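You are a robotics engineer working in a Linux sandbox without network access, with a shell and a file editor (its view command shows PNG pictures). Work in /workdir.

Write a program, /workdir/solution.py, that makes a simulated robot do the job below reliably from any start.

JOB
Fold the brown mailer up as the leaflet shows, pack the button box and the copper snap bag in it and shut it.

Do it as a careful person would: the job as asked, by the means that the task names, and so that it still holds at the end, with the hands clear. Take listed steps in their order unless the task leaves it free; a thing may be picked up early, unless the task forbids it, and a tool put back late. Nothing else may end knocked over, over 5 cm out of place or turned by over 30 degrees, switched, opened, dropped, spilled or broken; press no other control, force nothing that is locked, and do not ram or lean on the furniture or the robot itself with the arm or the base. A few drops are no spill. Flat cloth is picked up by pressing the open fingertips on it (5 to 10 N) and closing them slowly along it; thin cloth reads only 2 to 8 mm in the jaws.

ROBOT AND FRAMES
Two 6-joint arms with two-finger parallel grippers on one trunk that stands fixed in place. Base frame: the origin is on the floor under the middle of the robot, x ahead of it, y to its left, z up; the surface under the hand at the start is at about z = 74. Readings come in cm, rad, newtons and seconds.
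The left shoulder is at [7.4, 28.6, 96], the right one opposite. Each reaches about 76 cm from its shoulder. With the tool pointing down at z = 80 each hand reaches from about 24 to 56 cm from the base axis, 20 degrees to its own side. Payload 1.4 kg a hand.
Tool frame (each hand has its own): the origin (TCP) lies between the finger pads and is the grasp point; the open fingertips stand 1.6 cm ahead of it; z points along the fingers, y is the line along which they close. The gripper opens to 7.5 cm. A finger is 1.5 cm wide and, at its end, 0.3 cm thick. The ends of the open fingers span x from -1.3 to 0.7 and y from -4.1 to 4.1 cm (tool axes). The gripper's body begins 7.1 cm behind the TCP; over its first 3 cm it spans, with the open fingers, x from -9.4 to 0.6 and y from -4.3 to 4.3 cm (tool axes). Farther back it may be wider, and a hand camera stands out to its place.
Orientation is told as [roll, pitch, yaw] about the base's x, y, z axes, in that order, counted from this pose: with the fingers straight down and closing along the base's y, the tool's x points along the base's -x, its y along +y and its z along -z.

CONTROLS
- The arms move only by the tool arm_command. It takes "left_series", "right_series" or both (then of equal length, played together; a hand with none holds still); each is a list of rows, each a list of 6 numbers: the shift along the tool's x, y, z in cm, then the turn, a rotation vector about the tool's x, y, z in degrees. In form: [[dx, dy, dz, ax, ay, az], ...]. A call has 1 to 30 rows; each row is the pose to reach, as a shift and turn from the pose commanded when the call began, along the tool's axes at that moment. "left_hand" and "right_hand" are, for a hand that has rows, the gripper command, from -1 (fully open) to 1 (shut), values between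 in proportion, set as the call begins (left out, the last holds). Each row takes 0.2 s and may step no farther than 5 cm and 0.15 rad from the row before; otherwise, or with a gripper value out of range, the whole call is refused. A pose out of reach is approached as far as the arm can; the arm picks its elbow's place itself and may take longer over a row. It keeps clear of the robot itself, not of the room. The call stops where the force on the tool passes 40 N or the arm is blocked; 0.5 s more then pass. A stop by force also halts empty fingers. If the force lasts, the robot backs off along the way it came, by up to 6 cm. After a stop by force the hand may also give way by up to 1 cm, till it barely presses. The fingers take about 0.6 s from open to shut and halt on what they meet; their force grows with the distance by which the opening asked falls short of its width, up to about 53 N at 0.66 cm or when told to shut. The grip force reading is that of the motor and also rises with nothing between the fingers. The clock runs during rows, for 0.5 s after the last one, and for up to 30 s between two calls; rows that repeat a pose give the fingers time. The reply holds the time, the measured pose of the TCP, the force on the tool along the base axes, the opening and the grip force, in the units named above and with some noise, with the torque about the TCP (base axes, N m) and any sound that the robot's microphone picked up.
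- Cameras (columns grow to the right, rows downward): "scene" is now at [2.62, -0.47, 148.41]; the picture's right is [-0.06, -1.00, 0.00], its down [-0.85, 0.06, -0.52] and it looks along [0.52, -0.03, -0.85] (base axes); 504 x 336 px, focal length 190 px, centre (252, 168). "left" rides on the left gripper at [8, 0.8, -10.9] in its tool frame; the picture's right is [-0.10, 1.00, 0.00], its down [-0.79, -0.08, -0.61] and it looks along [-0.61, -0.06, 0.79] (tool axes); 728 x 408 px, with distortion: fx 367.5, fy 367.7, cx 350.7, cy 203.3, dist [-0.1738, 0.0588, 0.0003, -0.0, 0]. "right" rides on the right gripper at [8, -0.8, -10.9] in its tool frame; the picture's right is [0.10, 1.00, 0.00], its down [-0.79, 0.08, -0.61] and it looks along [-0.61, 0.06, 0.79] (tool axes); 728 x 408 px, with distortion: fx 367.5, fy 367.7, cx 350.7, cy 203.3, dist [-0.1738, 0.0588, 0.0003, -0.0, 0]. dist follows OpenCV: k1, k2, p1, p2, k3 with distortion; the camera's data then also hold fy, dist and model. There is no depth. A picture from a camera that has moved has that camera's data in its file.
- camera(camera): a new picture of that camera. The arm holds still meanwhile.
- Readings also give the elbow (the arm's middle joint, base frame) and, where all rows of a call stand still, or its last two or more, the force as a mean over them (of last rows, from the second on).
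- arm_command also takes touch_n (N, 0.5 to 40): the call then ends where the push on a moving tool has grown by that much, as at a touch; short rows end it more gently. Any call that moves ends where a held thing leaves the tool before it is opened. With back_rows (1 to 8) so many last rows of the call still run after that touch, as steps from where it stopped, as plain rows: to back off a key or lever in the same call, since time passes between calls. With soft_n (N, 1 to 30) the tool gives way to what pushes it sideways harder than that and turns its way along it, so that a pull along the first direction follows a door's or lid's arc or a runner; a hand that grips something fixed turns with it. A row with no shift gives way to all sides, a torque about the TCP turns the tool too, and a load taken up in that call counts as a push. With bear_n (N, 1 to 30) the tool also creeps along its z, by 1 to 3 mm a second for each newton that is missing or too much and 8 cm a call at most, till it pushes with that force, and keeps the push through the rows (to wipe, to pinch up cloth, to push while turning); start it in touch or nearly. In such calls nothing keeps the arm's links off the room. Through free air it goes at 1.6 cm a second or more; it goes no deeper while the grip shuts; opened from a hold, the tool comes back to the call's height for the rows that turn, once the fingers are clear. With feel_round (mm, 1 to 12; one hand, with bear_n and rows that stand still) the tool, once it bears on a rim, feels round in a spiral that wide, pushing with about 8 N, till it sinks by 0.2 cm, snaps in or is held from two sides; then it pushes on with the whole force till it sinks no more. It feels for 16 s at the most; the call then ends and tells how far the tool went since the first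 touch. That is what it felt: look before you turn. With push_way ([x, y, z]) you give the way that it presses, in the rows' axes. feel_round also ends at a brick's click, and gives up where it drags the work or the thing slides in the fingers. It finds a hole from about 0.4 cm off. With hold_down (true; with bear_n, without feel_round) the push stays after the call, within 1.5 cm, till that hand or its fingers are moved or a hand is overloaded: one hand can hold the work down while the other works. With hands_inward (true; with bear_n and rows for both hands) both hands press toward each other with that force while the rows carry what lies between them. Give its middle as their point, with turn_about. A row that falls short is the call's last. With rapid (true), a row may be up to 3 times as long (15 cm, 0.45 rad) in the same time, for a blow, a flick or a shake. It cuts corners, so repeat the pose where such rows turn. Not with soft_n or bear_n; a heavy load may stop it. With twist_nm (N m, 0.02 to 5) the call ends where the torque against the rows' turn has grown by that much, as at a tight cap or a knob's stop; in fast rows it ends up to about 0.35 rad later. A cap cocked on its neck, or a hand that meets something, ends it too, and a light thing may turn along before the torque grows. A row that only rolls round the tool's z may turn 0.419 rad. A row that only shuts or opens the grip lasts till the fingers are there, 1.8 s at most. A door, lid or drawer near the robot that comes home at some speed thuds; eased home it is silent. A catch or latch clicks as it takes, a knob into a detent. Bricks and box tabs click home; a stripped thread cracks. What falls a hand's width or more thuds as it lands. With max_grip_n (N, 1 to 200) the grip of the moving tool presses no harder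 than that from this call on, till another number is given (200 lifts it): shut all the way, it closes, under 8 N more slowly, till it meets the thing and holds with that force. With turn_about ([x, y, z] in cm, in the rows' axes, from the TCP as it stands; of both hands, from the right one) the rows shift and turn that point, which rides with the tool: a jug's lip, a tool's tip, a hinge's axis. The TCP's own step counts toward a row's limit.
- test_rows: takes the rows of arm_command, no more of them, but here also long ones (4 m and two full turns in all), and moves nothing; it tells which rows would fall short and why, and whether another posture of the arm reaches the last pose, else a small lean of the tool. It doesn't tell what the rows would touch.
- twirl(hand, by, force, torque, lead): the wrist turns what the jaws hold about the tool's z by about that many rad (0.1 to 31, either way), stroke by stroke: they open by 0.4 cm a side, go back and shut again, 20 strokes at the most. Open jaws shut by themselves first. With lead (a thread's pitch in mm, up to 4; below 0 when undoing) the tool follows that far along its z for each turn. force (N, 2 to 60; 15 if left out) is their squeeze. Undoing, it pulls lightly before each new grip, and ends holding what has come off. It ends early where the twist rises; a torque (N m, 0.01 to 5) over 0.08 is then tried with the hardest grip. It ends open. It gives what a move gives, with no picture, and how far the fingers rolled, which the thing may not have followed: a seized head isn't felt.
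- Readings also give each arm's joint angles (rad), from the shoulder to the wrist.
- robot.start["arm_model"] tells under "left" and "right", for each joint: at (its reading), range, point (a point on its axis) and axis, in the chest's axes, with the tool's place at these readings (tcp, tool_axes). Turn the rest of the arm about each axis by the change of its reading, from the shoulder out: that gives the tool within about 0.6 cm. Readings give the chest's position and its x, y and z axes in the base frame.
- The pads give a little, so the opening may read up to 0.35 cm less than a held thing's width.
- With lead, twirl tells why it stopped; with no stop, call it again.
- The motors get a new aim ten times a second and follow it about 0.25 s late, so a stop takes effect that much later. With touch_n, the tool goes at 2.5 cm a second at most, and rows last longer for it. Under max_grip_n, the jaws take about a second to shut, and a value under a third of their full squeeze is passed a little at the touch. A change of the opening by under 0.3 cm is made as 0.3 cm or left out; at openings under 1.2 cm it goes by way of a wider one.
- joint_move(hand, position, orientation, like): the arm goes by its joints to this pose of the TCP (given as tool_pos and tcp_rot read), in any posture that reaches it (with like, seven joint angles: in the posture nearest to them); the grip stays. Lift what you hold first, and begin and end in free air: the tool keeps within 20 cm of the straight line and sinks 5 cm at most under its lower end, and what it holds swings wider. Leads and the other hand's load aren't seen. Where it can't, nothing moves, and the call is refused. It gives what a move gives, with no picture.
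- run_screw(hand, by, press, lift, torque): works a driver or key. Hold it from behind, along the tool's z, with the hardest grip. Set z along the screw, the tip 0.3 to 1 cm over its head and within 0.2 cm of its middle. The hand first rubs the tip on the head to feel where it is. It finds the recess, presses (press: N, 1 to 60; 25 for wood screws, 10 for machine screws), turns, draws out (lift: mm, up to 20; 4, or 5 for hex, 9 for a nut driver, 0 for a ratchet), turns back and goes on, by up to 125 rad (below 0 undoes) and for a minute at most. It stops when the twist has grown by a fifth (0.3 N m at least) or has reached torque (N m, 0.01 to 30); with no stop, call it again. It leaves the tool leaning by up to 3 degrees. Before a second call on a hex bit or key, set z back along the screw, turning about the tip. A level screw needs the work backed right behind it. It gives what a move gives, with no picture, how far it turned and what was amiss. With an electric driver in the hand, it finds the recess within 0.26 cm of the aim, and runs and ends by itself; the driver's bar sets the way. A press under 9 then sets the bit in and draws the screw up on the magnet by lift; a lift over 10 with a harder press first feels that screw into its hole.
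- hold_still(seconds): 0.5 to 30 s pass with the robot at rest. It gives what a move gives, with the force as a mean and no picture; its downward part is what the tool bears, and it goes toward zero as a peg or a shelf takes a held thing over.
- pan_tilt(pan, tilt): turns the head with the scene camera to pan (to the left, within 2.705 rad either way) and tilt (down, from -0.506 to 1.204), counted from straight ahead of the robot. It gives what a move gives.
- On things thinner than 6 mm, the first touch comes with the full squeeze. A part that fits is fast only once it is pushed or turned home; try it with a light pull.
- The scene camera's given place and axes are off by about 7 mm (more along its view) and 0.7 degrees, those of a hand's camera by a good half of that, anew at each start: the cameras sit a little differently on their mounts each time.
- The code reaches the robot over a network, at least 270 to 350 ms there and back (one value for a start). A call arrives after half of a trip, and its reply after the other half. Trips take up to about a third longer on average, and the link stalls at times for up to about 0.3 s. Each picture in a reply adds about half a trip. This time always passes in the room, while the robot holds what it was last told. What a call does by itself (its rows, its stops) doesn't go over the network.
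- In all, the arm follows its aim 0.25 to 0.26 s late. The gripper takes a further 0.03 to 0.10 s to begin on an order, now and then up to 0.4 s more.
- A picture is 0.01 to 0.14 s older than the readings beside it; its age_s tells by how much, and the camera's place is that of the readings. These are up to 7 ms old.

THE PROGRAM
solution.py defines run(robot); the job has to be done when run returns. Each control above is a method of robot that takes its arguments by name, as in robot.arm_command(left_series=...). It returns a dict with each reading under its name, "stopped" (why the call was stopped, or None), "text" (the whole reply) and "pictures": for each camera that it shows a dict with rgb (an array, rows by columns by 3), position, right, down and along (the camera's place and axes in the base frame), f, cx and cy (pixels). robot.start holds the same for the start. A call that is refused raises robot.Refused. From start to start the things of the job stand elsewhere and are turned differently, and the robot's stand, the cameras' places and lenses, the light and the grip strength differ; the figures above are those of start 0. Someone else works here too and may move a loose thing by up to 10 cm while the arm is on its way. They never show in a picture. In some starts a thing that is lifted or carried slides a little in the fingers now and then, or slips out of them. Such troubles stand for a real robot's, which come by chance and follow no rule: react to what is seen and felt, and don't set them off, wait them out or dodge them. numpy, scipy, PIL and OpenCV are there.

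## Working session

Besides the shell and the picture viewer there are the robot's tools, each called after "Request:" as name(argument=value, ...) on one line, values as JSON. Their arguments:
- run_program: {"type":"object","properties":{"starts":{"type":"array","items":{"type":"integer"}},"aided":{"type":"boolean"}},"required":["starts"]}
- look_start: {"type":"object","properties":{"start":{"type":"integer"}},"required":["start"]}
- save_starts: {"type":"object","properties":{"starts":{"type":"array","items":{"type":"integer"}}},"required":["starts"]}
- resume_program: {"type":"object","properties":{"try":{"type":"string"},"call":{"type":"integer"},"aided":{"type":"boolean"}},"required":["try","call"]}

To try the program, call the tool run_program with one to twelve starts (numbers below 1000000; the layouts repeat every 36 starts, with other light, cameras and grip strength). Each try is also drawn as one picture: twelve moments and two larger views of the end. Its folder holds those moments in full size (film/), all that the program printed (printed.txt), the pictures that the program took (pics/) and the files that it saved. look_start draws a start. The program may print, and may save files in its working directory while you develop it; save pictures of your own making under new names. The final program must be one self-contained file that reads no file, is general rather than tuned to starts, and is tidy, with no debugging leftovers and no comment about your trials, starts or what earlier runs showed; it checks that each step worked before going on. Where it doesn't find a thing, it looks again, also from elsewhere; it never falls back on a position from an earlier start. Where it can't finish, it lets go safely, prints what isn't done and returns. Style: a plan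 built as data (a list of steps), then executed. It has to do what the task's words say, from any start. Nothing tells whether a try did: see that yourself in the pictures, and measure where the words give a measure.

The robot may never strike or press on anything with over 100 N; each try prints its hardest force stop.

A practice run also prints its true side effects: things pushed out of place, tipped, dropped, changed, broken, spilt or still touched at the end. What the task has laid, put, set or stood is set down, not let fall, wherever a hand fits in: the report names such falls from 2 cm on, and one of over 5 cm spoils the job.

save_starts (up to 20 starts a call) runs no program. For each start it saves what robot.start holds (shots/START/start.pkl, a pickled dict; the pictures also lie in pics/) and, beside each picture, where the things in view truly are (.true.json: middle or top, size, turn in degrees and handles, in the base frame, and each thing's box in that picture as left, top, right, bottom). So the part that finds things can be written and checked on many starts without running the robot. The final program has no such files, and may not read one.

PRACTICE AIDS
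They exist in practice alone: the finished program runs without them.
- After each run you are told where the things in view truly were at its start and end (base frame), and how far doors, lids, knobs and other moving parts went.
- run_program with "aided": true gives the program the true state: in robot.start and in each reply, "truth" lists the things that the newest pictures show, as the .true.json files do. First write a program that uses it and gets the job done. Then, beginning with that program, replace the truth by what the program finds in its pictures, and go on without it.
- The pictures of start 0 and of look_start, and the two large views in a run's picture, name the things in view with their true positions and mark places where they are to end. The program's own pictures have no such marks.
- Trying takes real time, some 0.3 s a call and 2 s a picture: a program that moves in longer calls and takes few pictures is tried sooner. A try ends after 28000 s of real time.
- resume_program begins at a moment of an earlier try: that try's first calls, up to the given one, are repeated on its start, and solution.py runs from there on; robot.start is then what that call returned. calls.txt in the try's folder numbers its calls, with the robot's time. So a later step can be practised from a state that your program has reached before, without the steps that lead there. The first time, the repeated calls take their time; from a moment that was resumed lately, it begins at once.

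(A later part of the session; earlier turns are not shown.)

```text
truly, at the end (base frame, cm): brown mailer middle [43.2, 0.4, 74.1], turned -89.0 degrees; brown mailer left wall top middle [43.0, 8.9, 80.2], turned to 93.3 degrees (shut 90.0, open 0.0); brown mailer right wall top middle [43.4, -8.1, 80.3], turned to 88.5 degrees (shut 90.0, open 0.0); brown mailer right front ear middle [40.5, -8.2, 77.1], turned to 89.4 degrees (shut 90.0, open 0.0); brown mailer left front ear middle [40.1, 8.8, 77.1], turned to 89.4 degrees (shut 90.0, open 0.0); brown mailer right outer wall middle [43.4, -8.5, 77.2], turned to 89.5 degrees (shut 90.0, open 0.0); brown mailer left outer wall middle [43.0, 9.2, 77.2], turned to 89.6 degrees (shut 90.0, open 0.0); brown mailer right inner wall middle [43.4, -7.7, 77.3], turned to 90.9 degrees (shut 90.0, open 0.0); brown mailer left inner wall middle [43.1, 8.5, 77.2], turned to 86.0 degrees (shut 90.0, open 0.0); brown mailer left lid wing middle [43.2, 7.8, 77.8], turned to 96.8 degrees (shut 90.0, open 0.0); brown mailer right lid wing middle [43.5, -7.0, 77.8], turned to 98.2 degrees (shut 90.0, open 0.0); brown mailer front wall middle [38.0, 0.3, 77.2], turned to 89.2 degrees (shut 90.0, open 0.0); brown mailer tuck flap middle [38.3, 0.3, 77.1], turned to 88.1 degrees (shut 90.0, open 0.0); brown mailer lid middle [43.3, 0.4, 80.0], turned to 91.5 degrees (shut 90.0, open 0.0); brown mailer back wall middle [48.3, 0.5, 77.2], turned to 91.2 degrees (shut 90.0, open 0.0); teal thread cone middle [36.5, -49.2, 79.6], turned 120.0 degrees
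truly, parts that move: brown mailer left back ear turns from 90 (shut) to 0 (open) degrees: 0 at the start, -23.9 to 134.7 on the way, 89.4 at the end; brown mailer right outer wall turns from 90 (shut) to 0 (open) degrees: -0 at the start, -0 to 90.4 on the way, 89.5 at the end; brown mailer right front ear turns from 90 (shut) to 0 (open) degrees: -0 at the start, -29 to 145.9 on the way, 89.4 at the end; brown mailer right wall top turns from 90 (shut) to 0 (open) degrees: -0 at the start, -0 to 99.6 on the way, 88.5 at the end; brown mailer left lid wing turns from 90 (shut) to 0 (open) degrees: 0 at the start, -2.3 to 165.2 on the way, 96.8 at the end; brown mailer right inner wall turns from 90 (shut) to 0 (open) degrees: -0 at the start, -0 to 119.5 on the way, 90.9 at the end; brown mailer left outer wall turns from 90 (shut) to 0 (open) degrees: -0 at the start, -2.6 to 90.4 on the way, 89.6 at the end; brown mailer back wall turns from 90 (shut) to 0 (open) degrees: -0 at the start, -0 to 146.4 on the way, 91.2 at the end
[25] edge 21 far 63 mid 1 M 30.2,5.5,-63.7 G -0.1,0.0,-0.7
The mailer is folded, packed and shut.
last: [411] press lid home: 92 88 off -0.1,0.2,0.2 {'tu': -12}  t=990

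start 219: the program ran to its end; ended at 903 s after 390 calls; force stops 3, the hardest at 40 N; side effects: none; picture: runs/107_start219/film.png
truly, at the start (base frame, cm): brown mailer middle [30.9, 4.5, 74.1], turned -61.0 degrees; button box middle [43.1, -25.6, 74.9], turned 154.0 degrees; brown mailer inside top [31.3, 4.7, 74.3], turned -61.0 degrees; copper snap bag middle [36.8, 31.6, 74.9], turned 73.0 degrees; brown mailer right front ear middle [29.2, -8.8, 74.1], turned to -0.0 degrees (shut 90.0, open 0.0); brown mailer right outer wall middle [36.8, -5.9, 74.1], turned to -0.0 degrees (shut 90.0, open 0.0); brown mailer right wall top middle [38.4, -8.8, 74.1], turned to -0.0 degrees (shut 90.0, open 0.0); brown mailer right inner wall middle [40.0, -11.7, 74.1], turned to -0.0 degrees (shut 90.0, open 0.0); brown mailer left back ear middle [32.7, 17.8, 74.1], turned to 0.0 degrees (shut 90.0, open 0.0); brown mailer left outer wall middle [25.1, 14.9, 74.1], turned to -0.0 degrees (shut 90.0, open 0.0); brown mailer left wall top middle [23.4, 17.8, 74.1], turned to -0.0 degrees (shut 90.0, open 0.0); brown mailer front wall middle [23.8, 0.5, 74.1], turned to 0.0 degrees (shut 90.0, open 0.0); brown mailer left inner wall middle [21.8, 20.7, 74.1], turned to -0.0 degrees (shut 90.0, open 0.0); brown mailer back wall middle [38.1, 8.5, 74.1], turned to -0.0 degrees (shut 90.0, open 0.0); brown mailer right back ear middle [43.2, -0.9, 74.1], turned to 0.0 degrees (shut 90.0, open 0.0); brown mailer left lid wing middle [40.2, 21.1, 74.1], turned to 0.0 degrees (shut 90.0, open 0.0)
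truly, at the end (base frame, cm): brown mailer middle [45.8, 1.1, 74.1], turned -89.0 degrees; button box middle [54.2, -28.0, 74.9], turned -178.0 degrees; brown mailer inside top [46.2, 1.1, 74.3], turned -89.0 degrees; copper snap bag middle [40.9, 39.5, 75.1]; brown mailer left lid wing middle [51.0, 11.1, 85.2], turned to -0.0 degrees (shut 90.0, open 0.0); brown mailer tuck flap middle [50.3, 1.2, 92.8], turned to 19.5 degrees (shut 90.0, open 0.0); brown mailer right lid wing middle [51.4, -8.7, 85.3], turned to 0.1 degrees (shut 90.0, open 0.0); brown mailer left inner wall middle [45.5, 18.4, 77.8], turned to -0.1 degrees (shut 90.0, open 0.0); brown mailer right wall top middle [46.0, -7.4, 80.3], turned to 80.2 degrees (shut 90.0, open 0.0); brown mailer left front ear middle [42.8, 9.7, 77.0], turned to 86.5 degrees (shut 90.0, open 0.0); brown mailer left wall top middle [45.6, 16.2, 75.3], turned to 39.0 degrees (shut 90.0, open 0.0); brown mailer right outer wall middle [46.0, -7.7, 77.2], turned to 89.6 degrees (shut 90.0, open 0.0); brown mailer right inner wall middle [46.0, -7.0, 77.4], turned to 99.0 degrees (shut 90.0, open 0.0); brown mailer lid middle [51.2, 1.2, 85.2], turned to 0.7 degrees (shut 90.0, open 0.0); brown mailer left outer wall middle [45.6, 13.0, 74.6], turned to 8.7 degrees (shut 90.0, open 0.0); brown mailer left back ear middle [48.7, 10.3, 77.1], turned to 72.0 degrees (shut 90.0, open 0.0)
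truly, parts that move: brown mailer right front ear turns from 90 (shut) to 0 (open) degrees: -0 at the start, -28.8 to 144.7 on the way, 89.4 at the end; brown mailer right outer wall turns from 90 (shut) to 0 (open) degrees: -0 at the start, -0 to 90.4 on the way, 89.6 at the end; brown mailer right wall top turns from 90 (shut) to 0 (open) degrees: -0 at the start, -0.1 to 92.7 on the way, 80.2 at the end; brown mailer right inner wall turns from 90 (shut) to 0 (open) degrees: -0 at the start, -0 to 119.3 on the way, 99 at the end; brown mailer left back ear turns from 90 (shut) to 0 (open) degrees: 0 at the start, -23.9 to 123.3 on the way, 72 at the end; brown mailer left outer wall turns from 90 (shut) to 0 (open) degrees: -0 at the start, -0 to 9.2 on the way, 8.7 at the end; brown mailer left wall top turns from 90 (shut) to 0 (open) degrees: -0 at the start, -0 to 39.1 on the way, 39 at the end; brown mailer front wall turns from 90 (shut) to 0 (open) degrees: 0 at the start, 0 to 148.8 on the way, 91.2 at the end
[25] edge 20 far 62 mid 1 M 29.9,4.6,-60.4 G -1.0,0.1,0.6
Stopped: could not fold the left wall up.  Not done: roll the left wall in; pack the button box; pack the copper snap bag; shut the lid; press the lid home.
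last: [390] fold left wall up: 9 39 off 0.0,0.2,0.1 {'tu': 5, 'Lto': 10, 'Lin': -12, 'Rto': 9, 'Rin': -9}  t=903

start 220: the program ran to its end; ended at 1003 s after 421 calls; force stops 0; side effects: none; picture: runs/107_start220/film.png
truly, at the start (base frame, cm): brown mailer middle [39.3, 11.1, 74.1], turned -168.0 degrees; button box middle [30.1, -25.0, 74.9], turned 180.0 degrees; brown mailer inside top [39.3, 10.7, 74.3], turned -168.0 degrees; copper snap bag middle [29.2, 34.1, 74.9], turned 160.0 degrees; brown mailer front wall middle [37.5, 19.1, 74.1], turned to 0.0 degrees (shut 90.0, open 0.0); brown mailer right lid wing middle [33.1, -6.9, 74.1], turned to 0.0 degrees (shut 90.0, open 0.0); brown mailer right back ear middle [30.5, 0.9, 74.1], turned to 0.0 degrees (shut 90.0, open 0.0); brown mailer right front ear middle [27.0, 16.6, 74.1], turned to -0.0 degrees (shut 90.0, open 0.0); brown mailer right wall top middle [24.3, 7.8, 74.1], turned to -0.0 degrees (shut 90.0, open 0.0); brown mailer right outer wall middle [27.6, 8.5, 74.1], turned to -0.0 degrees (shut 90.0, open 0.0); brown mailer right inner wall middle [21.1, 7.1, 74.1], turned to -0.0 degrees (shut 90.0, open 0.0); brown mailer left front ear middle [48.0, 21.3, 74.1], turned to -0.0 degrees (shut 90.0, open 0.0); brown mailer lid middle [42.8, -4.8, 74.1], turned to -0.0 degrees (shut 90.0, open 0.0); brown mailer back wall middle [41.0, 3.1, 74.1], turned to -0.0 degrees (shut 90.0, open 0.0); brown mailer tuck flap middle [44.4, -12.3, 74.1], turned to -0.0 degrees (shut 90.0, open 0.0); brown mailer left outer wall middle [50.9, 13.6, 74.1], turned to -0.0 degrees (shut 90.0, open 0.0)
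truly, at the end (base frame, cm): brown mailer middle [44.0, 2.5, 74.1], turned -93.0 degrees; brown mailer left wall top middle [44.4, 11.0, 80.3], turned to 83.7 degrees (shut 90.0, open 0.0); brown mailer left front ear middle [41.4, 11.1, 77.1], turned to 89.4 degrees (shut 90.0, open 0.0); brown mailer left outer wall middle [44.4, 11.3, 77.2], turned to 89.6 degrees (shut 90.0, open 0.0); brown mailer left inner wall middle [44.4, 10.6, 77.4], turned to 95.6 degrees (shut 90.0, open 0.0); brown mailer left lid wing middle [44.5, 9.8, 77.8], turned to 99.7 degrees (shut 90.0, open 0.0); brown mailer right wall top middle [43.6, -6.0, 80.3], turned to 83.5 degrees (shut 90.0, open 0.0); brown mailer right outer wall middle [43.6, -6.4, 77.2], turned to 89.6 degrees (shut 90.0, open 0.0); brown mailer right inner wall middle [43.6, -5.7, 77.4], turned to 95.8 degrees (shut 90.0, open 0.0); brown mailer front wall middle [38.8, 2.7, 77.2], turned to 89.2 degrees (shut 90.0, open 0.0); brown mailer right lid wing middle [43.8, -5.0, 77.8], turned to 96.7 degrees (shut 90.0, open 0.0); brown mailer tuck flap middle [39.1, 2.7, 77.1], turned to 88.1 degrees (shut 90.0, open 0.0); brown mailer lid middle [44.0, 2.5, 80.0], turned to 91.5 degrees (shut 90.0, open 0.0); brown mailer back wall middle [49.1, 2.2, 77.2], turned to 91.2 degrees (shut 90.0, open 0.0); teal thread cone middle [36.5, -44.2, 79.6], turned 120.0 degrees; knurled mast rod middle [26.5, -46.0, 81.0], turned -90.0 degrees
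truly, parts that move: brown mailer front wall turns from 90 (shut) to 0 (open) degrees: 0 at the start, 0 to 148.8 on the way, 89.2 at the end; brown mailer right lid wing turns from 90 (shut) to 0 (open) degrees: 0 at the start, 0 to 165.5 on the way, 96.7 at the end; brown mailer right back ear turns from 90 (shut) to 0 (open) degrees: 0 at the start, -23.9 to 141.9 on the way, 89.4 at the end; brown mailer right front ear turns from 90 (shut) to 0 (open) degrees: -0 at the start, -28.5 to 144.7 on the way, 89.4 at the end; brown mailer right wall top turns from 90 (shut) to 0 (open) degrees: -0 at the start, -0 to 99.5 on the way, 83.5 at the end; brown mailer right outer wall turns from 90 (shut) to 0 (open) degrees: -0 at the start, -0 to 90.4 on the way, 89.6 at the end; brown mailer right inner wall turns from 90 (shut) to 0 (open) degrees: -0 at the start, -0 to 119.1 on the way, 95.8 at the end; brown mailer left front ear turns from 90 (shut) to 0 (open) degrees: -0 at the start, -28.5 to 146.4 on the way, 89.4 at the end
[25] edge 20 far 63 mid 5 M 39.0,11.2,-167.6 G -0.3,0.1,0.4
The mailer is folded, packed and shut.
last: [421] press lid home: 92 88 off 0.1,-0.2,-0.1 {'Lto': 6, 'Lin': -6, 'Rto': 6, 'Rin': -6}  t=1003

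start 221: the program ran to its end; ended at 993 s after 410 calls; force stops 0; side effects: none; picture: runs/107_start221/film.png
truly, at the start (base frame, cm): brown mailer middle [34.9, -5.5, 74.1], turned -85.0 degrees; button box middle [51.0, -26.6, 74.9], turned -111.0 degrees; brown mailer inside top [35.3, -5.4, 74.3], turned -85.0 degrees; copper snap bag middle [45.7, 20.9, 74.9], turned -175.0 degrees; brown mailer right wall top middle [36.3, -20.7, 74.1], turned to -0.0 degrees (shut 90.0, open 0.0); brown mailer right inner wall middle [36.5, -24.0, 74.1], turned to -0.0 degrees (shut 90.0, open 0.0); brown mailer right outer wall middle [36.0, -17.3, 74.1], turned to -0.0 degrees (shut 90.0, open 0.0); brown mailer right front ear middle [27.8, -16.9, 74.1], turned to -0.0 degrees (shut 90.0, open 0.0); brown mailer right back ear middle [43.9, -15.5, 74.1], turned to 0.0 degrees (shut 90.0, open 0.0); brown mailer front wall middle [26.8, -6.2, 74.1], turned to 0.0 degrees (shut 90.0, open 0.0); brown mailer back wall middle [43.1, -4.7, 74.1], turned to -0.0 degrees (shut 90.0, open 0.0); brown mailer right lid wing middle [52.0, -13.9, 74.1], turned to 0.0 degrees (shut 90.0, open 0.0); brown mailer lid middle [51.1, -4.0, 74.1], turned to -0.0 degrees (shut 90.0, open 0.0); brown mailer left front ear middle [26.0, 4.6, 74.1], turned to -0.0 degrees (shut 90.0, open 0.0); brown mailer left outer wall middle [33.9, 6.4, 74.1], turned to -0.0 degrees (shut 90.0, open 0.0); brown mailer left back ear middle [42.0, 6.0, 74.1], turned to 0.0 degrees (shut 90.0, open 0.0)
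truly, at the end (base frame, cm): brown mailer middle [42.2, -0.1, 74.1], turned -93.0 degrees; brown mailer right wall top middle [41.8, -8.6, 80.3], turned to 85.0 degrees (shut 90.0, open 0.0); brown mailer left wall top middle [42.6, 8.4, 80.3], turned to 84.5 degrees (shut 90.0, open 0.0); brown mailer right front ear middle [38.9, -8.5, 77.1], turned to 89.4 degrees (shut 90.0, open 0.0); brown mailer left front ear middle [39.7, 8.6, 77.1], turned to 89.4 degrees (shut 90.0, open 0.0); brown mailer right outer wall middle [41.8, -8.9, 77.2], turned to 89.6 degrees (shut 90.0, open 0.0); brown mailer right inner wall middle [41.9, -8.2, 77.3], turned to 94.3 degrees (shut 90.0, open 0.0); brown mailer left outer wall middle [42.6, 8.8, 77.2], turned to 89.6 degrees (shut 90.0, open 0.0); brown mailer right lid wing middle [42.0, -7.6, 77.8], turned to 95.9 degrees (shut 90.0, open 0.0); brown mailer left inner wall middle [42.6, 8.0, 77.3], turned to 94.8 degrees (shut 90.0, open 0.0); brown mailer left lid wing middle [42.7, 7.4, 77.8], turned to 93.9 degrees (shut 90.0, open 0.0); brown mailer front wall middle [37.0, 0.2, 77.2], turned to 89.2 degrees (shut 90.0, open 0.0); brown mailer tuck flap middle [37.3, 0.1, 77.1], turned to 88.1 degrees (shut 90.0, open 0.0); brown mailer lid middle [42.3, -0.1, 80.0], turned to 91.5 degrees (shut 90.0, open 0.0); brown mailer back wall middle [47.3, -0.3, 77.2], turned to 91.2 degrees (shut 90.0, open 0.0); knurled mast rod middle [31.5, -61.0, 81.0], turned -90.0 degrees
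truly, parts that move: brown mailer right wall top turns from 90 (shut) to 0 (open) degrees: -0 at the start, -0 to 99.5 on the way, 85 at the end; brown mailer right inner wall turns from 90 (shut) to 0 (open) degrees: -0 at the start, -0 to 119.2 on the way, 94.3 at the end; brown mailer right outer wall turns from 90 (shut) to 0 (open) degrees: -0 at the start, -0.1 to 90.4 on the way, 89.6 at the end; brown mailer right front ear turns from 90 (shut) to 0 (open) degrees: -0 at the start, -28.4 to 144.7 on the way, 89.4 at the end; brown mailer right back ear turns from 90 (shut) to 0 (open) degrees: 0 at the start, -23.9 to 143.6 on the way, 89.4 at the end; brown mailer front wall turns from 90 (shut) to 0 (open) degrees: 0 at the start, 0 to 148.7 on the way, 89.2 at the end; brown mailer back wall turns from 90 (shut) to 0 (open) degrees: -0 at the start, -0.1 to 146.4 on the way, 91.2 at the end; brown mailer right lid wing turns from 90 (shut) to 0 (open) degrees: 0 at the start, 0 to 166.7 on the way, 95.9 at the end
[25] edge 25 far 69 mid 0 M 34.5,-5.4,-84.9 G -0.4,0.1,0.1
The mailer is folded, packed and shut.
last: [410] press lid home: 92 88 off 0.1,0.1,0.9 {'tu': -12, 'Lto': 5, 'Lin': -5, 'Rto': 4, 'Rin': -5}  t=992

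start 222: the program ran to its end; ended at 951 s after 397 calls; force stops 0; side effects: none; picture: runs/107_start222/film.png
truly, at the start (base frame, cm): brown mailer middle [43.7, -6.8, 74.1], turned 68.0 degrees; button box middle [52.0, -38.4, 74.9], turned 90.0 degrees; brown mailer inside top [43.3, -6.7, 74.3], turned 68.0 degrees; copper snap bag middle [46.3, 32.4, 74.9], turned 136.0 degrees; brown mailer left wall top middle [38.0, -21.0, 74.1], turned to -0.0 degrees (shut 90.0, open 0.0); brown mailer left outer wall middle [39.3, -17.9, 74.1], turned to -0.0 degrees (shut 90.0, open 0.0); brown mailer left inner wall middle [36.8, -24.1, 74.1], turned to -0.0 degrees (shut 90.0, open 0.0); brown mailer left back ear middle [32.2, -13.8, 74.1], turned to 0.0 degrees (shut 90.0, open 0.0); brown mailer left front ear middle [47.2, -19.8, 74.1], turned to -0.0 degrees (shut 90.0, open 0.0); brown mailer left lid wing middle [24.9, -10.0, 74.1], turned to 0.0 degrees (shut 90.0, open 0.0); brown mailer back wall middle [36.0, -3.8, 74.1], turned to -0.0 degrees (shut 90.0, open 0.0); brown mailer front wall middle [51.3, -9.8, 74.1], turned to 0.0 degrees (shut 90.0, open 0.0); brown mailer lid middle [28.6, -0.8, 74.1], turned to -0.0 degrees (shut 90.0, open 0.0); brown mailer tuck flap middle [21.5, 2.0, 74.1], turned to -0.0 degrees (shut 90.0, open 0.0); brown mailer right back ear middle [40.2, 6.2, 74.1], turned to 0.0 degrees (shut 90.0, open 0.0); brown mailer right outer wall middle [48.1, 4.3, 74.1], turned to -0.0 degrees (shut 90.0, open 0.0)
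truly, at the end (base frame, cm): brown mailer middle [43.3, -0.2, 74.1], turned -91.0 degrees; brown mailer right wall top middle [43.2, -8.7, 80.3], turned to 88.7 degrees (shut 90.0, open 0.0); brown mailer left wall top middle [43.4, 8.4, 80.3], turned to 90.2 degrees (shut 90.0, open 0.0); brown mailer right front ear middle [40.3, -8.6, 77.1], turned to 89.4 degrees (shut 90.0, open 0.0); brown mailer left front ear middle [40.5, 8.4, 77.1], turned to 89.4 degrees (shut 90.0, open 0.0); brown mailer right outer wall middle [43.2, -9.0, 77.2], turned to 89.5 degrees (shut 90.0, open 0.0); brown mailer left outer wall middle [43.5, 8.7, 77.2], turned to 89.5 degrees (shut 90.0, open 0.0); brown mailer right inner wall middle [43.2, -8.3, 77.3], turned to 90.6 degrees (shut 90.0, open 0.0); brown mailer right lid wing middle [43.4, -7.8, 77.8], turned to 91.8 degrees (shut 90.0, open 0.0); brown mailer left inner wall middle [43.4, 8.0, 77.3], turned to 89.1 degrees (shut 90.0, open 0.0); brown mailer left lid wing middle [43.6, 7.4, 77.8], turned to 94.8 degrees (shut 90.0, open 0.0); brown mailer front wall middle [38.1, -0.1, 77.2], turned to 89.2 degrees (shut 90.0, open 0.0); brown mailer tuck flap middle [38.4, -0.1, 77.1], turned to 88.1 degrees (shut 90.0, open 0.0); brown mailer lid middle [43.4, -0.2, 80.0], turned to 91.5 degrees (shut 90.0, open 0.0); brown mailer back wall middle [48.4, -0.2, 77.2], turned to 91.2 degrees (shut 90.0, open 0.0); knurled mast rod middle [31.5, -56.0, 81.0], turned -90.0 degrees
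truly, parts that move: brown mailer left wall top turns from 90 (shut) to 0 (open) degrees: -0 at the start, -0 to 99.6 on the way, 90.2 at the end; brown mailer left outer wall turns from 90 (shut) to 0 (open) degrees: -0 at the start, -0 to 90.4 on the way, 89.5 at the end; brown mailer left inner wall turns from 90 (shut) to 0 (open) degrees: -0 at the start, -0 to 119.3 on the way, 89.1 at the end; brown mailer left back ear turns from 90 (shut) to 0 (open) degrees: 0 at the start, -23.9 to 143.6 on the way, 89.4 at the end; brown mailer left front ear turns from 90 (shut) to 0 (open) degrees: -0 at the start, -28.4 to 145.7 on the way, 89.4 at the end; brown mailer left lid wing turns from 90 (shut) to 0 (open) degrees: 0 at the start, 0 to 165.3 on the way, 94.8 at the end; brown mailer back wall turns from 90 (shut) to 0 (open) degrees: -0 at the start, -0 to 146.4 on the way, 91.2 at the end; brown mailer front wall turns from 90 (shut) to 0 (open) degrees: 0 at the start, 0 to 148.7 on the way, 89.2 at the end
[25] edge 24 far 68 mid 0 M 43.7,-6.9,68.3 G -0.0,-0.1,0.3
The mailer is folded, packed and shut.
last: [397] press lid home: 92 88 off -0.1,-0.1,-0.2 {'tu': -10}  t=951

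start 223: the program ran to its end; ended at 931 s after 388 calls; force stops 2, the hardest at 40 N; side effects: none; picture: runs/107_start223/film.png
truly, at the start (base frame, cm): brown mailer middle [39.3, 2.5, 74.1], turned -97.0 degrees; button box middle [40.6, -31.0, 74.9], turned -57.0 degrees; brown mailer inside top [39.7, 2.4, 74.3], turned -97.0 degrees; copper snap bag middle [45.5, 36.6, 74.9], turned 73.0 degrees; brown mailer right front ear middle [30.0, -7.2, 74.1], turned to -0.0 degrees (shut 90.0, open 0.0); brown mailer left front ear middle [32.7, 14.2, 74.1], turned to -0.0 degrees (shut 90.0, open 0.0); brown mailer right outer wall middle [37.9, -9.3, 74.1], turned to -0.0 degrees (shut 90.0, open 0.0); brown mailer left wall top middle [41.3, 17.7, 74.1], turned to -0.0 degrees (shut 90.0, open 0.0); brown mailer right wall top middle [37.4, -12.7, 74.1], turned to -0.0 degrees (shut 90.0, open 0.0); brown mailer left outer wall middle [40.8, 14.3, 74.1], turned to -0.0 degrees (shut 90.0, open 0.0); brown mailer left inner wall middle [41.7, 20.9, 74.1], turned to -0.0 degrees (shut 90.0, open 0.0); brown mailer right inner wall middle [37.0, -16.0, 74.1], turned to -0.0 degrees (shut 90.0, open 0.0); brown mailer front wall middle [31.2, 3.5, 74.1], turned to 0.0 degrees (shut 90.0, open 0.0); brown mailer right back ear middle [46.0, -9.2, 74.1], turned to 0.0 degrees (shut 90.0, open 0.0); brown mailer left back ear middle [48.7, 12.1, 74.1], turned to 0.0 degrees (shut 90.0, open 0.0); brown mailer back wall middle [47.5, 1.5, 74.1], turned to -0.0 degrees (shut 90.0, open 0.0)
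truly, at the end (base frame, cm): brown mailer middle [40.8, -1.5, 74.1], turned -91.0 degrees; brown mailer right wall top middle [40.7, -10.0, 80.3], turned to 88.6 degrees (shut 90.0, open 0.0); brown mailer right front ear middle [37.8, -10.0, 77.1], turned to 89.4 degrees (shut 90.0, open 0.0); brown mailer right outer wall middle [40.7, -10.4, 77.2], turned to 89.5 degrees (shut 90.0, open 0.0); brown mailer right inner wall middle [40.7, -9.6, 77.3], turned to 90.7 degrees (shut 90.0, open 0.0); brown mailer left wall top middle [41.0, 7.0, 80.2], turned to 90.7 degrees (shut 90.0, open 0.0); brown mailer right lid wing middle [40.8, -8.9, 77.8], turned to 98.1 degrees (shut 90.0, open 0.0); brown mailer left front ear middle [38.1, 7.1, 77.1], turned to 89.4 degrees (shut 90.0, open 0.0); brown mailer left outer wall middle [41.0, 7.3, 77.2], turned to 89.5 degrees (shut 90.0, open 0.0); brown mailer left inner wall middle [41.0, 6.6, 77.3], turned to 88.6 degrees (shut 90.0, open 0.0); brown mailer left lid wing middle [41.1, 5.9, 77.8], turned to 97.1 degrees (shut 90.0, open 0.0); brown mailer front wall middle [35.6, -1.4, 77.2], turned to 89.2 degrees (shut 90.0, open 0.0); brown mailer tuck flap middle [35.9, -1.4, 77.1], turned to 88.1 degrees (shut 90.0, open 0.0); brown mailer lid middle [40.9, -1.5, 80.0], turned to 91.5 degrees (shut 90.0, open 0.0); brown mailer back wall middle [45.9, -1.6, 77.2], turned to 91.2 degrees (shut 90.0, open 0.0); knurled mast rod middle [31.5, -56.0, 81.0], turned -90.0 degrees
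truly, parts that move: brown mailer right front ear turns from 90 (shut) to 0 (open) degrees: -0 at the start, -29.9 to 146.7 on the way, 89.4 at the end; brown mailer left front ear turns from 90 (shut) to 0 (open) degrees: -0 at the start, -29.9 to 145.8 on the way, 89.4 at the end; brown mailer right outer wall turns from 90 (shut) to 0 (open) degrees: -0 at the start, -0 to 90.4 on the way, 89.5 at the end; brown mailer left wall top turns from 90 (shut) to 0 (open) degrees: -0 at the start, -0 to 99.6 on the way, 90.7 at the end; brown mailer right wall top turns from 90 (shut) to 0 (open) degrees: -0 at the start, -0 to 99.6 on the way, 88.6 at the end; brown mailer left outer wall turns from 90 (shut) to 0 (open) degrees: -0 at the start, -0 to 90.4 on the way, 89.5 at the end; brown mailer left inner wall turns from 90 (shut) to 0 (open) degrees: -0 at the start, -0 to 119.3 on the way, 88.6 at the end; brown mailer right inner wall turns from 90 (shut) to 0 (open) degrees: -0 at the start, -0 to 119.3 on the way, 90.7 at the end
[25] edge 24 far 68 mid 0 M 40.1,2.5,-97.2 G 0.8,-0.0,-0.2
The mailer is folded, packed and shut.
last: [388] press lid home: 92 88 off -0.0,0.1,0.8 {'tu': -14}  t=931

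start 224: the program ran to its end; ended at 962 s after 409 calls; force stops 0; side effects: none; picture: runs/107_start224/film.png
truly, at the start (base frame, cm): brown mailer middle [46.7, 6.2, 74.1], turned 44.0 degrees; button box middle [44.5, -30.8, 74.9], turned 141.0 degrees; brown mailer inside top [46.5, 6.5, 74.3], turned 44.0 degrees; copper snap bag middle [50.5, 33.3, 74.9], turned -143.0 degrees; knurled mast rod middle [41.5, -56.0, 81.0], turned -90.0 degrees; brown mailer left lid wing middle [28.3, 11.1, 74.1], turned to -0.0 degrees (shut 90.0, open 0.0); brown mailer lid middle [35.5, 18.0, 74.1], turned to -0.0 degrees (shut 90.0, open 0.0); plain mast rod middle [41.5, -61.5, 81.0], turned -90.0 degrees; brown mailer left back ear middle [33.4, 4.6, 74.1], turned to 0.0 degrees (shut 90.0, open 0.0); brown mailer tuck flap middle [30.2, 23.5, 74.1], turned to -0.0 degrees (shut 90.0, open 0.0); brown mailer back wall middle [41.1, 12.2, 74.1], turned to -0.0 degrees (shut 90.0, open 0.0); brown mailer right lid wing middle [42.7, 24.8, 74.1], turned to 0.0 degrees (shut 90.0, open 0.0); peg block middle [41.5, -61.0, 75.2], turned -90.0 degrees; brown mailer left outer wall middle [38.1, -2.0, 74.1], turned to -0.0 degrees (shut 90.0, open 0.0); teal thread cone middle [51.5, -54.2, 79.6], turned 120.0 degrees; brown mailer left wall top middle [35.7, -4.3, 74.1], turned to -0.0 degrees (shut 90.0, open 0.0)
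truly, at the end (base frame, cm): brown mailer middle [41.4, -1.3, 74.1], turned -89.0 degrees; brown mailer right wall top middle [41.5, -9.8, 80.3], turned to 89.1 degrees (shut 90.0, open 0.0); brown mailer right front ear middle [38.6, -9.8, 77.1], turned to 89.4 degrees (shut 90.0, open 0.0); brown mailer left wall top middle [41.3, 7.2, 80.3], turned to 88.8 degrees (shut 90.0, open 0.0); brown mailer left front ear middle [38.4, 7.2, 77.1], turned to 89.4 degrees (shut 90.0, open 0.0); brown mailer right outer wall middle [41.5, -10.1, 77.2], turned to 89.5 degrees (shut 90.0, open 0.0); brown mailer right inner wall middle [41.5, -9.4, 77.3], turned to 90.2 degrees (shut 90.0, open 0.0); brown mailer right lid wing middle [41.6, -8.7, 77.8], turned to 97.8 degrees (shut 90.0, open 0.0); brown mailer left outer wall middle [41.3, 7.6, 77.2], turned to 89.5 degrees (shut 90.0, open 0.0); brown mailer left inner wall middle [41.3, 6.9, 77.3], turned to 90.5 degrees (shut 90.0, open 0.0); brown mailer left lid wing middle [41.4, 6.3, 77.8], turned to 92.2 degrees (shut 90.0, open 0.0); brown mailer front wall middle [36.2, -1.3, 77.2], turned to 89.2 degrees (shut 90.0, open 0.0); brown mailer tuck flap middle [36.5, -1.3, 77.1], turned to 88.1 degrees (shut 90.0, open 0.0); brown mailer lid middle [41.4, -1.3, 80.0], turned to 91.5 degrees (shut 90.0, open 0.0); brown mailer back wall middle [46.5, -1.2, 77.2], turned to 91.2 degrees (shut 90.0, open 0.0); teal thread cone middle [51.5, -54.2, 79.6], turned 120.0 degrees
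truly, parts that move: brown mailer left lid wing turns from 90 (shut) to 0 (open) degrees: -0 at the start, -0 to 157.4 on the way, 92.2 at the end; brown mailer lid turns from 90 (shut) to 0 (open) degrees: -0 at the start, -10.1 to 91.5 on the way, 91.5 at the end; brown mailer left back ear turns from 90 (shut) to 0 (open) degrees: 0 at the start, -23.9 to 136.4 on the way, 89.4 at the end; brown mailer tuck flap turns from 90 (shut) to 0 (open) degrees: -0 at the start, -0 to 116 on the way, 88.1 at the end; brown mailer back wall turns from 90 (shut) to 0 (open) degrees: -0 at the start, -0 to 146.4 on the way, 91.2 at the end; brown mailer right lid wing turns from 90 (shut) to 0 (open) degrees: 0 at the start, 0 to 167.3 on the way, 97.8 at the end; brown mailer left outer wall turns from 90 (shut) to 0 (open) degrees: -0 at the start, -0 to 90.4 on the way, 89.5 at the end; brown mailer left wall top turns from 90 (shut) to 0 (open) degrees: -0 at the start, -0 to 99.7 on the way, 88.8 at the end
[25] edge 33 far 75 mid 0 M 46.5,6.6,43.9 G -0.2,0.4,-0.1
The mailer is folded, packed and shut.
last: [409] press lid home: 92 88 off -0.1,0.2,-0.0 {'tu': -18}  t=962

start 225: the program ran to its end; ended at 754 s after 314 calls; force stops 0; side effects: none; picture: runs/107_start225/film.png
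truly, at the start (base frame, cm): brown mailer middle [39.7, -0.1, 74.1], turned -117.0 degrees; button box middle [52.3, -25.9, 74.9], turned 83.0 degrees; brown mailer inside top [40.1, -0.3, 74.3], turned -117.0 degrees; copper snap bag middle [37.3, 23.6, 74.9], turned 139.0 degrees; knurled mast rod middle [31.5, -56.0, 81.0], turned -90.0 degrees; plain mast rod middle [31.5, -61.5, 81.0], turned -90.0 degrees; teal thread cone middle [41.5, -54.2, 79.6], turned 120.0 degrees; orange thread cone middle [41.5, -63.5, 79.6], turned -20.0 degrees; peg block middle [31.5, -61.0, 75.2], turned -90.0 degrees; black thumb nut middle [31.5, -66.5, 76.1], turned -90.0 degrees; purple thread cone middle [51.0, -54.2, 79.6], turned 50.0 degrees; yellow thread cone middle [51.0, -63.5, 79.6], turned -90.0 degrees; bar rest middle [34.5, -88.0, 74.6], turned -90.0 degrees; brown mailer right inner wall middle [31.4, -16.8, 74.1], turned to -0.0 degrees (shut 90.0, open 0.0); cone stand base middle [45.2, -88.0, 78.5], turned -90.0 degrees; brown mailer left front ear middle [37.3, 13.1, 74.1], turned to -0.0 degrees (shut 90.0, open 0.0)
truly, at the end (base frame, cm): brown mailer middle [46.7, -0.4, 79.3], turned -87.0 degrees; button box middle [42.4, -2.4, 74.9], turned 0.0 degrees; brown mailer inside top [46.9, -0.4, 78.9], turned -87.0 degrees; copper snap bag middle [54.5, 29.8, 75.0]; brown mailer left outer wall middle [49.3, 8.6, 79.5], turned to 89.6 degrees (shut 90.0, open 0.0); brown mailer left inner wall middle [49.5, 7.9, 79.5], turned to 93.6 degrees (shut 90.0, open 0.0); brown mailer right outer wall middle [50.2, -9.1, 79.5], turned to 89.6 degrees (shut 90.0, open 0.0); brown mailer right inner wall middle [50.3, -8.3, 79.5], turned to 94.2 degrees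 (shut 90.0, open 0.0); brown mailer front wall middle [49.4, -0.2, 84.6], turned to 89.4 degrees (shut 90.0, open 0.0); brown mailer left lid wing middle [57.5, 10.1, 75.0], turned to 0.6 degrees (shut 90.0, open 0.0); brown mailer right lid wing middle [58.6, -9.7, 75.0], turned to -1.5 degrees (shut 90.0, open 0.0); brown mailer lid middle [58.1, 0.2, 75.0], turned to 1.9 degrees (shut 90.0, open 0.0); teal thread cone middle [41.5, -54.2, 79.6], turned 120.0 degrees; knurled mast rod middle [31.5, -56.0, 81.0], turned -90.0 degrees; brown mailer tuck flap middle [65.5, 0.6, 76.4], turned to 14.8 degrees (shut 90.0, open 0.0); purple thread cone middle [51.0, -54.2, 79.6], turned 50.0 degrees
truly, parts that move: brown mailer right inner wall turns from 90 (shut) to 0 (open) degrees: -0 at the start, -0 to 119.1 on the way, 94.2 at the end; brown mailer left front ear turns from 90 (shut) to 0 (open) degrees: -0 at the start, -20.3 to 144.8 on the way, 89.4 at the end; brown mailer left inner wall turns from 90 (shut) to 0 (open) degrees: -0 at the start, -0 to 119.1 on the way, 93.6 at the end; brown mailer left wall top turns from 90 (shut) to 0 (open) degrees: -0 at the start, -0 to 99.6 on the way, 85.7 at the end; brown mailer left outer wall turns from 90 (shut) to 0 (open) degrees: -0 at the start, -0 to 90.4 on the way, 89.6 at the end; brown mailer right wall top turns from 90 (shut) to 0 (open) degrees: -0 at the start, -0 to 99.4 on the way, 85.1 at the end; brown mailer right outer wall turns from 90 (shut) to 0 (open) degrees: -0 at the start, -0 to 90.4 on the way, 89.6 at the end; brown mailer right back ear turns from 90 (shut) to 0 (open) degrees: 0 at the start, -21.5 to 144.8 on the way, 89.4 at the end
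[25] edge 25 far 68 mid 0 M 39.3,0.1,-116.0 G -0.4,0.2,1.0
Stopped: the mailer is not to be made out.  Not done: pack the button box; pack the copper snap bag; shut the lid; press the lid home.
last: [288] pack button box:  off 0.0,0.1,-0.5 {'Lin': -4, 'Rto': 4, 'Rin': -5} the button box is not in the jaws t=752

start 226: the program ran to its end; ended at 941 s after 398 calls; force stops 0; side effects: none; picture: runs/107_start226/film.png
truly, at the start (base frame, cm): brown mailer middle [42.9, -7.3, 74.1], turned -62.0 degrees; button box middle [48.2, -36.0, 74.9], turned 29.0 degrees; brown mailer inside top [43.3, -7.1, 74.3], turned -62.0 degrees; copper snap bag middle [39.8, 25.1, 74.9], turned 80.0 degrees; brown mailer left inner wall middle [34.1, 9.1, 74.1], turned to -0.0 degrees (shut 90.0, open 0.0); brown mailer left wall top middle [35.7, 6.2, 74.1], turned to -0.0 degrees (shut 90.0, open 0.0); brown mailer left outer wall middle [37.3, 3.2, 74.1], turned to -0.0 degrees (shut 90.0, open 0.0); brown mailer left front ear middle [30.7, -1.6, 74.1], turned to -0.0 degrees (shut 90.0, open 0.0); knurled mast rod middle [36.5, -61.0, 81.0], turned -90.0 degrees; brown mailer left back ear middle [44.9, 6.0, 74.1], turned to 0.0 degrees (shut 90.0, open 0.0); plain mast rod middle [36.5, -66.5, 81.0], turned -90.0 degrees; brown mailer left lid wing middle [52.5, 9.2, 74.1], turned to 0.0 degrees (shut 90.0, open 0.0); teal thread cone middle [46.5, -59.2, 79.6], turned 120.0 degrees; brown mailer front wall middle [35.8, -11.1, 74.1], turned to 0.0 degrees (shut 90.0, open 0.0); peg block middle [36.5, -66.0, 75.2], turned -90.0 degrees; brown mailer back wall middle [50.2, -3.4, 74.1], turned to -0.0 degrees (shut 90.0, open 0.0)
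truly, at the end (base frame, cm): brown mailer middle [42.4, -0.7, 74.1], turned -93.0 degrees; brown mailer right wall top middle [42.0, -9.3, 80.3], turned to 90.1 degrees (shut 90.0, open 0.0); brown mailer right front ear middle [39.1, -9.1, 77.1], turned to 89.4 degrees (shut 90.0, open 0.0); brown mailer right outer wall middle [42.0, -9.6, 77.2], turned to 89.5 degrees (shut 90.0, open 0.0); brown mailer left wall top middle [42.8, 7.8, 80.2], turned to 90.8 degrees (shut 90.0, open 0.0); brown mailer left front ear middle [39.8, 7.9, 77.1], turned to 89.4 degrees (shut 90.0, open 0.0); brown mailer right inner wall middle [42.0, -8.9, 77.3], turned to 89.2 degrees (shut 90.0, open 0.0); brown mailer right lid wing middle [42.2, -8.2, 77.8], turned to 95.8 degrees (shut 90.0, open 0.0); brown mailer left outer wall middle [42.8, 8.1, 77.2], turned to 89.5 degrees (shut 90.0, open 0.0); brown mailer left inner wall middle [42.7, 7.4, 77.3], turned to 88.6 degrees (shut 90.0, open 0.0); brown mailer left lid wing middle [42.9, 6.9, 77.8], turned to 91.9 degrees (shut 90.0, open 0.0); brown mailer front wall middle [37.2, -0.5, 77.2], turned to 89.2 degrees (shut 90.0, open 0.0); brown mailer tuck flap middle [37.5, -0.5, 77.1], turned to 88.1 degrees (shut 90.0, open 0.0); brown mailer lid middle [42.4, -0.7, 80.0], turned to 91.5 degrees (shut 90.0, open 0.0); brown mailer back wall middle [47.5, -1.0, 77.2], turned to 91.2 degrees (shut 90.0, open 0.0); teal thread cone middle [46.5, -59.2, 79.6], turned 120.0 degrees
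truly, parts that move: brown mailer left inner wall turns from 90 (shut) to 0 (open) degrees: -0 at the start, -0 to 119.5 on the way, 88.6 at the end; brown mailer left wall top turns from 90 (shut) to 0 (open) degrees: -0 at the start, -0 to 99.6 on the way, 90.8 at the end; brown mailer left outer wall turns from 90 (shut) to 0 (open) degrees: -0 at the start, -0 to 90.4 on the way, 89.5 at the end; brown mailer left front ear turns from 90 (shut) to 0 (open) degrees: -0 at the start, -28.9 to 144.8 on the way, 89.4 at the end; brown mailer left back ear turns from 90 (shut) to 0 (open) degrees: 0 at the start, -23.9 to 137.2 on the way, 89.4 at the end; brown mailer left lid wing turns from 90 (shut) to 0 (open) degrees: 0 at the start, 0 to 157 on the way, 91.9 at the end; brown mailer front wall turns from 90 (shut) to 0 (open) degrees: 0 at the start, 0 to 148.9 on the way, 89.2 at the end; brown mailer back wall turns from 90 (shut) to 0 (open) degrees: -0 at the start, -0.1 to 146.4 on the way, 91.2 at the end
[25] edge 29 far 72 mid 0 M 43.2,-7.4,-61.9 G 0.3,-0.1,0.1
The mailer is folded, packed and shut.
last: [398] press lid home: 92 88 off 0.0,-0.1,0.1 {'tu': -14}  t=941

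start 244: the program ran to its end; ended at 961 s after 398 calls; force stops 0; side effects: none; picture: runs/107_start244/film.png
truly, at the start (base frame, cm): brown mailer middle [44.7, -17.5, 74.1], turned -40.0 degrees; button box middle [46.7, -45.9, 74.9], turned -160.0 degrees; brown mailer inside top [45.0, -17.2, 74.3], turned -40.0 degrees; copper snap bag middle [49.4, 28.1, 74.9], turned 15.0 degrees; knurled mast rod middle [36.5, -61.0, 81.0], turned -90.0 degrees; plain mast rod middle [36.5, -66.5, 81.0], turned -90.0 degrees; peg block middle [36.5, -66.0, 75.2], turned -90.0 degrees; teal thread cone middle [46.5, -59.2, 79.6], turned 120.0 degrees; black thumb nut middle [36.5, -71.5, 76.1], turned -90.0 degrees; orange thread cone middle [46.5, -68.5, 79.6], turned -20.0 degrees; purple thread cone middle [56.0, -59.2, 79.6], turned 50.0 degrees; brown mailer front wall middle [39.5, -23.8, 74.1], turned to 0.0 degrees (shut 90.0, open 0.0); brown mailer right front ear middle [47.8, -30.6, 74.1], turned to -0.0 degrees (shut 90.0, open 0.0); yellow thread cone middle [56.0, -68.5, 79.6], turned -90.0 degrees; brown mailer left front ear middle [31.3, -16.8, 74.1], turned to -0.0 degrees (shut 90.0, open 0.0)
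truly, at the end (base frame, cm): brown mailer middle [41.3, -0.5, 74.1], turned -93.0 degrees; brown mailer right wall top middle [40.8, -9.0, 80.3], turned to 86.8 degrees (shut 90.0, open 0.0); brown mailer right front ear middle [37.9, -8.8, 77.1], turned to 89.4 degrees (shut 90.0, open 0.0); brown mailer left wall top middle [41.7, 8.0, 80.3], turned to 89.4 degrees (shut 90.0, open 0.0); brown mailer left front ear middle [38.8, 8.2, 77.1], turned to 89.4 degrees (shut 90.0, open 0.0); brown mailer right outer wall middle [40.8, -9.3, 77.2], turned to 89.5 degrees (shut 90.0, open 0.0); brown mailer right inner wall middle [40.8, -8.6, 77.3], turned to 92.5 degrees (shut 90.0, open 0.0); brown mailer right lid wing middle [41.0, -8.0, 77.8], turned to 94.7 degrees (shut 90.0, open 0.0); brown mailer left outer wall middle [41.7, 8.4, 77.2], turned to 89.5 degrees (shut 90.0, open 0.0); brown mailer left inner wall middle [41.7, 7.7, 77.3], turned to 89.9 degrees (shut 90.0, open 0.0); brown mailer left lid wing middle [41.8, 6.9, 77.8], turned to 97.8 degrees (shut 90.0, open 0.0); brown mailer front wall middle [36.1, -0.2, 77.2], turned to 89.2 degrees (shut 90.0, open 0.0); brown mailer lid middle [41.3, -0.5, 80.0], turned to 91.5 degrees (shut 90.0, open 0.0); brown mailer tuck flap middle [36.4, -0.2, 77.1], turned to 88.1 degrees (shut 90.0, open 0.0); brown mailer back wall middle [46.3, -0.7, 77.2], turned to 91.2 degrees (shut 90.0, open 0.0)
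truly, parts that move: brown mailer front wall turns from 90 (shut) to 0 (open) degrees: 0 at the start, 0 to 148.7 on the way, 89.2 at the end; brown mailer right front ear turns from 90 (shut) to 0 (open) degrees: -0 at the start, -28.3 to 145.5 on the way, 89.4 at the end; brown mailer left front ear turns from 90 (shut) to 0 (open) degrees: -0 at the start, -28.3 to 144.9 on the way, 89.4 at the end; brown mailer left outer wall turns from 90 (shut) to 0 (open) degrees: -0 at the start, -0.1 to 90.4 on the way, 89.5 at the end; brown mailer right outer wall turns from 90 (shut) to 0 (open) degrees: -0 at the start, -0 to 90.4 on the way, 89.5 at the end; brown mailer left wall top turns from 90 (shut) to 0 (open) degrees: -0 at the start, -0 to 99.7 on the way, 89.4 at the end; brown mailer left inner wall turns from 90 (shut) to 0 (open) degrees: -0 at the start, -0 to 119.3 on the way, 89.9 at the end; brown mailer left lid wing turns from 90 (shut) to 0 (open) degrees: 0 at the start, 0 to 167.4 on the way, 97.8 at the end
[25] edge 28 far 75 mid 0 M 44.7,-17.4,-40.1 G -0.0,0.1,-0.1
The mailer is folded, packed and shut.
last: [398] press lid home: 92 88 off -0.0,-0.1,-0.2   t=961
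```

```bash
cd /workdir; cat runs/107_start219/steps.txt | cut -c1-170; echo; cat runs/107_start225/steps.txt | cut -c1-170; cat lg.sh
```

```text
[37] move button box out of:   
[48] move copper snap bag o:   
[58] lay blank sideways:  off 0.1,-0.0,-0.5  
[70] lift tuck flap: 8 off 0.0,-0.1,-0.8  
[82] lift tuck flap: 25 off -0.0,-0.1,-0.7 {'tu': 5} 
[94] lift front wall: 10 off -0.0,-0.1,-0.6 {'tu': 5, 'Rwi': 5} 
[106] lift front wall: 21 off -0.1,-0.2,-0.6 {'tu': 5, 'Rwi': 5} 
[129] fold front and back wa: 89 87 -11 -14 -11 -14 off -0.0,0.0,0.4 {'tu': 9} 
[143] turn box to face robot:  off 0.0,0.0,-0.1 {'tu': 6} 
[156] turn box to face robot:  off 0.1,-0.1,-0.1  
[179] fold left ears in: 85 6 off 0.1,-0.0,-0.6 {'Lfrea': -89} 
[202] fold left ears in: 86 72 off 0.0,-0.1,-0.8  
[225] fold right ears in: 75 78 off 0.1,-0.1,-1.0 {'li': -5} 
[246] fold right wall up: 48 49 off 0.1,-0.1,-0.2 {'li': -7, 'Rin': -7, 'Rfrea': -6} 
[270] roll right wall in: 90 81 99 off 0.1,-0.2,-0.1 {'li': -4, 'tu': 5, 'Rto': 9, 'Rin': -9} 
[290] fold left wall up: 8 38 off 0.0,0.1,-0.2 {'tu': 5, 'Rto': 9, 'Rin': -9} 
[310] fold left wall up: 9 38 off 0.1,0.1,0.1 {'tu': 5, 'Lto': 5, 'Rto': 9, 'Rin': -9} 
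[330] fold left wall up: 9 39 off 0.0,0.2,0.3 {'tu': 5, 'Lto': 4, 'Lin': -5, 'Rto': 9, 'Rin': -9} 
[350] fold left wall up: 9 39 off 0.0,0.2,-0.4 {'tu': 5, 'Lto': 4, 'Lin': -6, 'Rto': 9, 'Rin': -9} 
[370] fold left wall up: 9 39 off 0.1,0.2,-0.2 {'tu': 5, 'Lto': 10, 'Lin': -11, 'Rto': 9, 'Rin': -9} 
[390] fold left wall up: 9 39 off 0.0,0.2,0.1 {'tu': 5, 'Lto': 10, 'Lin': -12, 'Rto': 9, 'Rin': -9} 

[36] move button box out of:   
[47] move copper snap bag o:   
[56] lay blank sideways:  off 0.0,-0.0,-0.5  
[68] lift tuck flap: 13 off -0.0,-0.1,-0.4  
[80] lift front wall: 11 off -0.0,-0.1,-0.5  
[92] lift front wall: 23 off 0.0,-0.1,-0.6  
[115] fold front and back wa: 87 86 -10 -8 -10 -8 off 0.0,0.1,-0.8 {'Rfrea': -5} 
[128] turn box to face robot:  off 0.0,0.1,-0.0  
[141] turn box to face robot:  off 0.0,-0.1,-0.1  
[164] fold left ears in: 84 76 off 0.0,-0.2,-0.6  
[187] fold right ears in: 86 84 off 0.1,-0.1,-0.4  
[207] fold right wall up: 49 53 off 0.0,-0.2,-0.2 {'Rto': 4} 
[230] roll right wall in: 90 85 94 off 0.0,0.0,-0.2 {'Rto': 4, 'Rin': -4} 
[250] fold left wall up: 47 54 off -0.0,-0.0,0.2 {'Lto': -5, 'Lbaea': -9, 'Rto': 4, 'Rin': -4} 
[273] roll left wall in: 90 86 94 off -0.0,0.2,-0.5 {'Lin': -4, 'Rto': 4, 'Rin': -5} 
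[288] pack button box:  off 0.0,0.1,-0.5 {'Lin': -4, 'Rto': 4, 'Rin': -5} the button box is not in the jaws
#!/bin/sh
awk -v a=$2 -v b=$3 '$1+0>=a && $1+0<=b' /workdir/runs/$1*/log.txt | grep -v "hold_still | *$" | cut -c1-${4:-150}; echo
```

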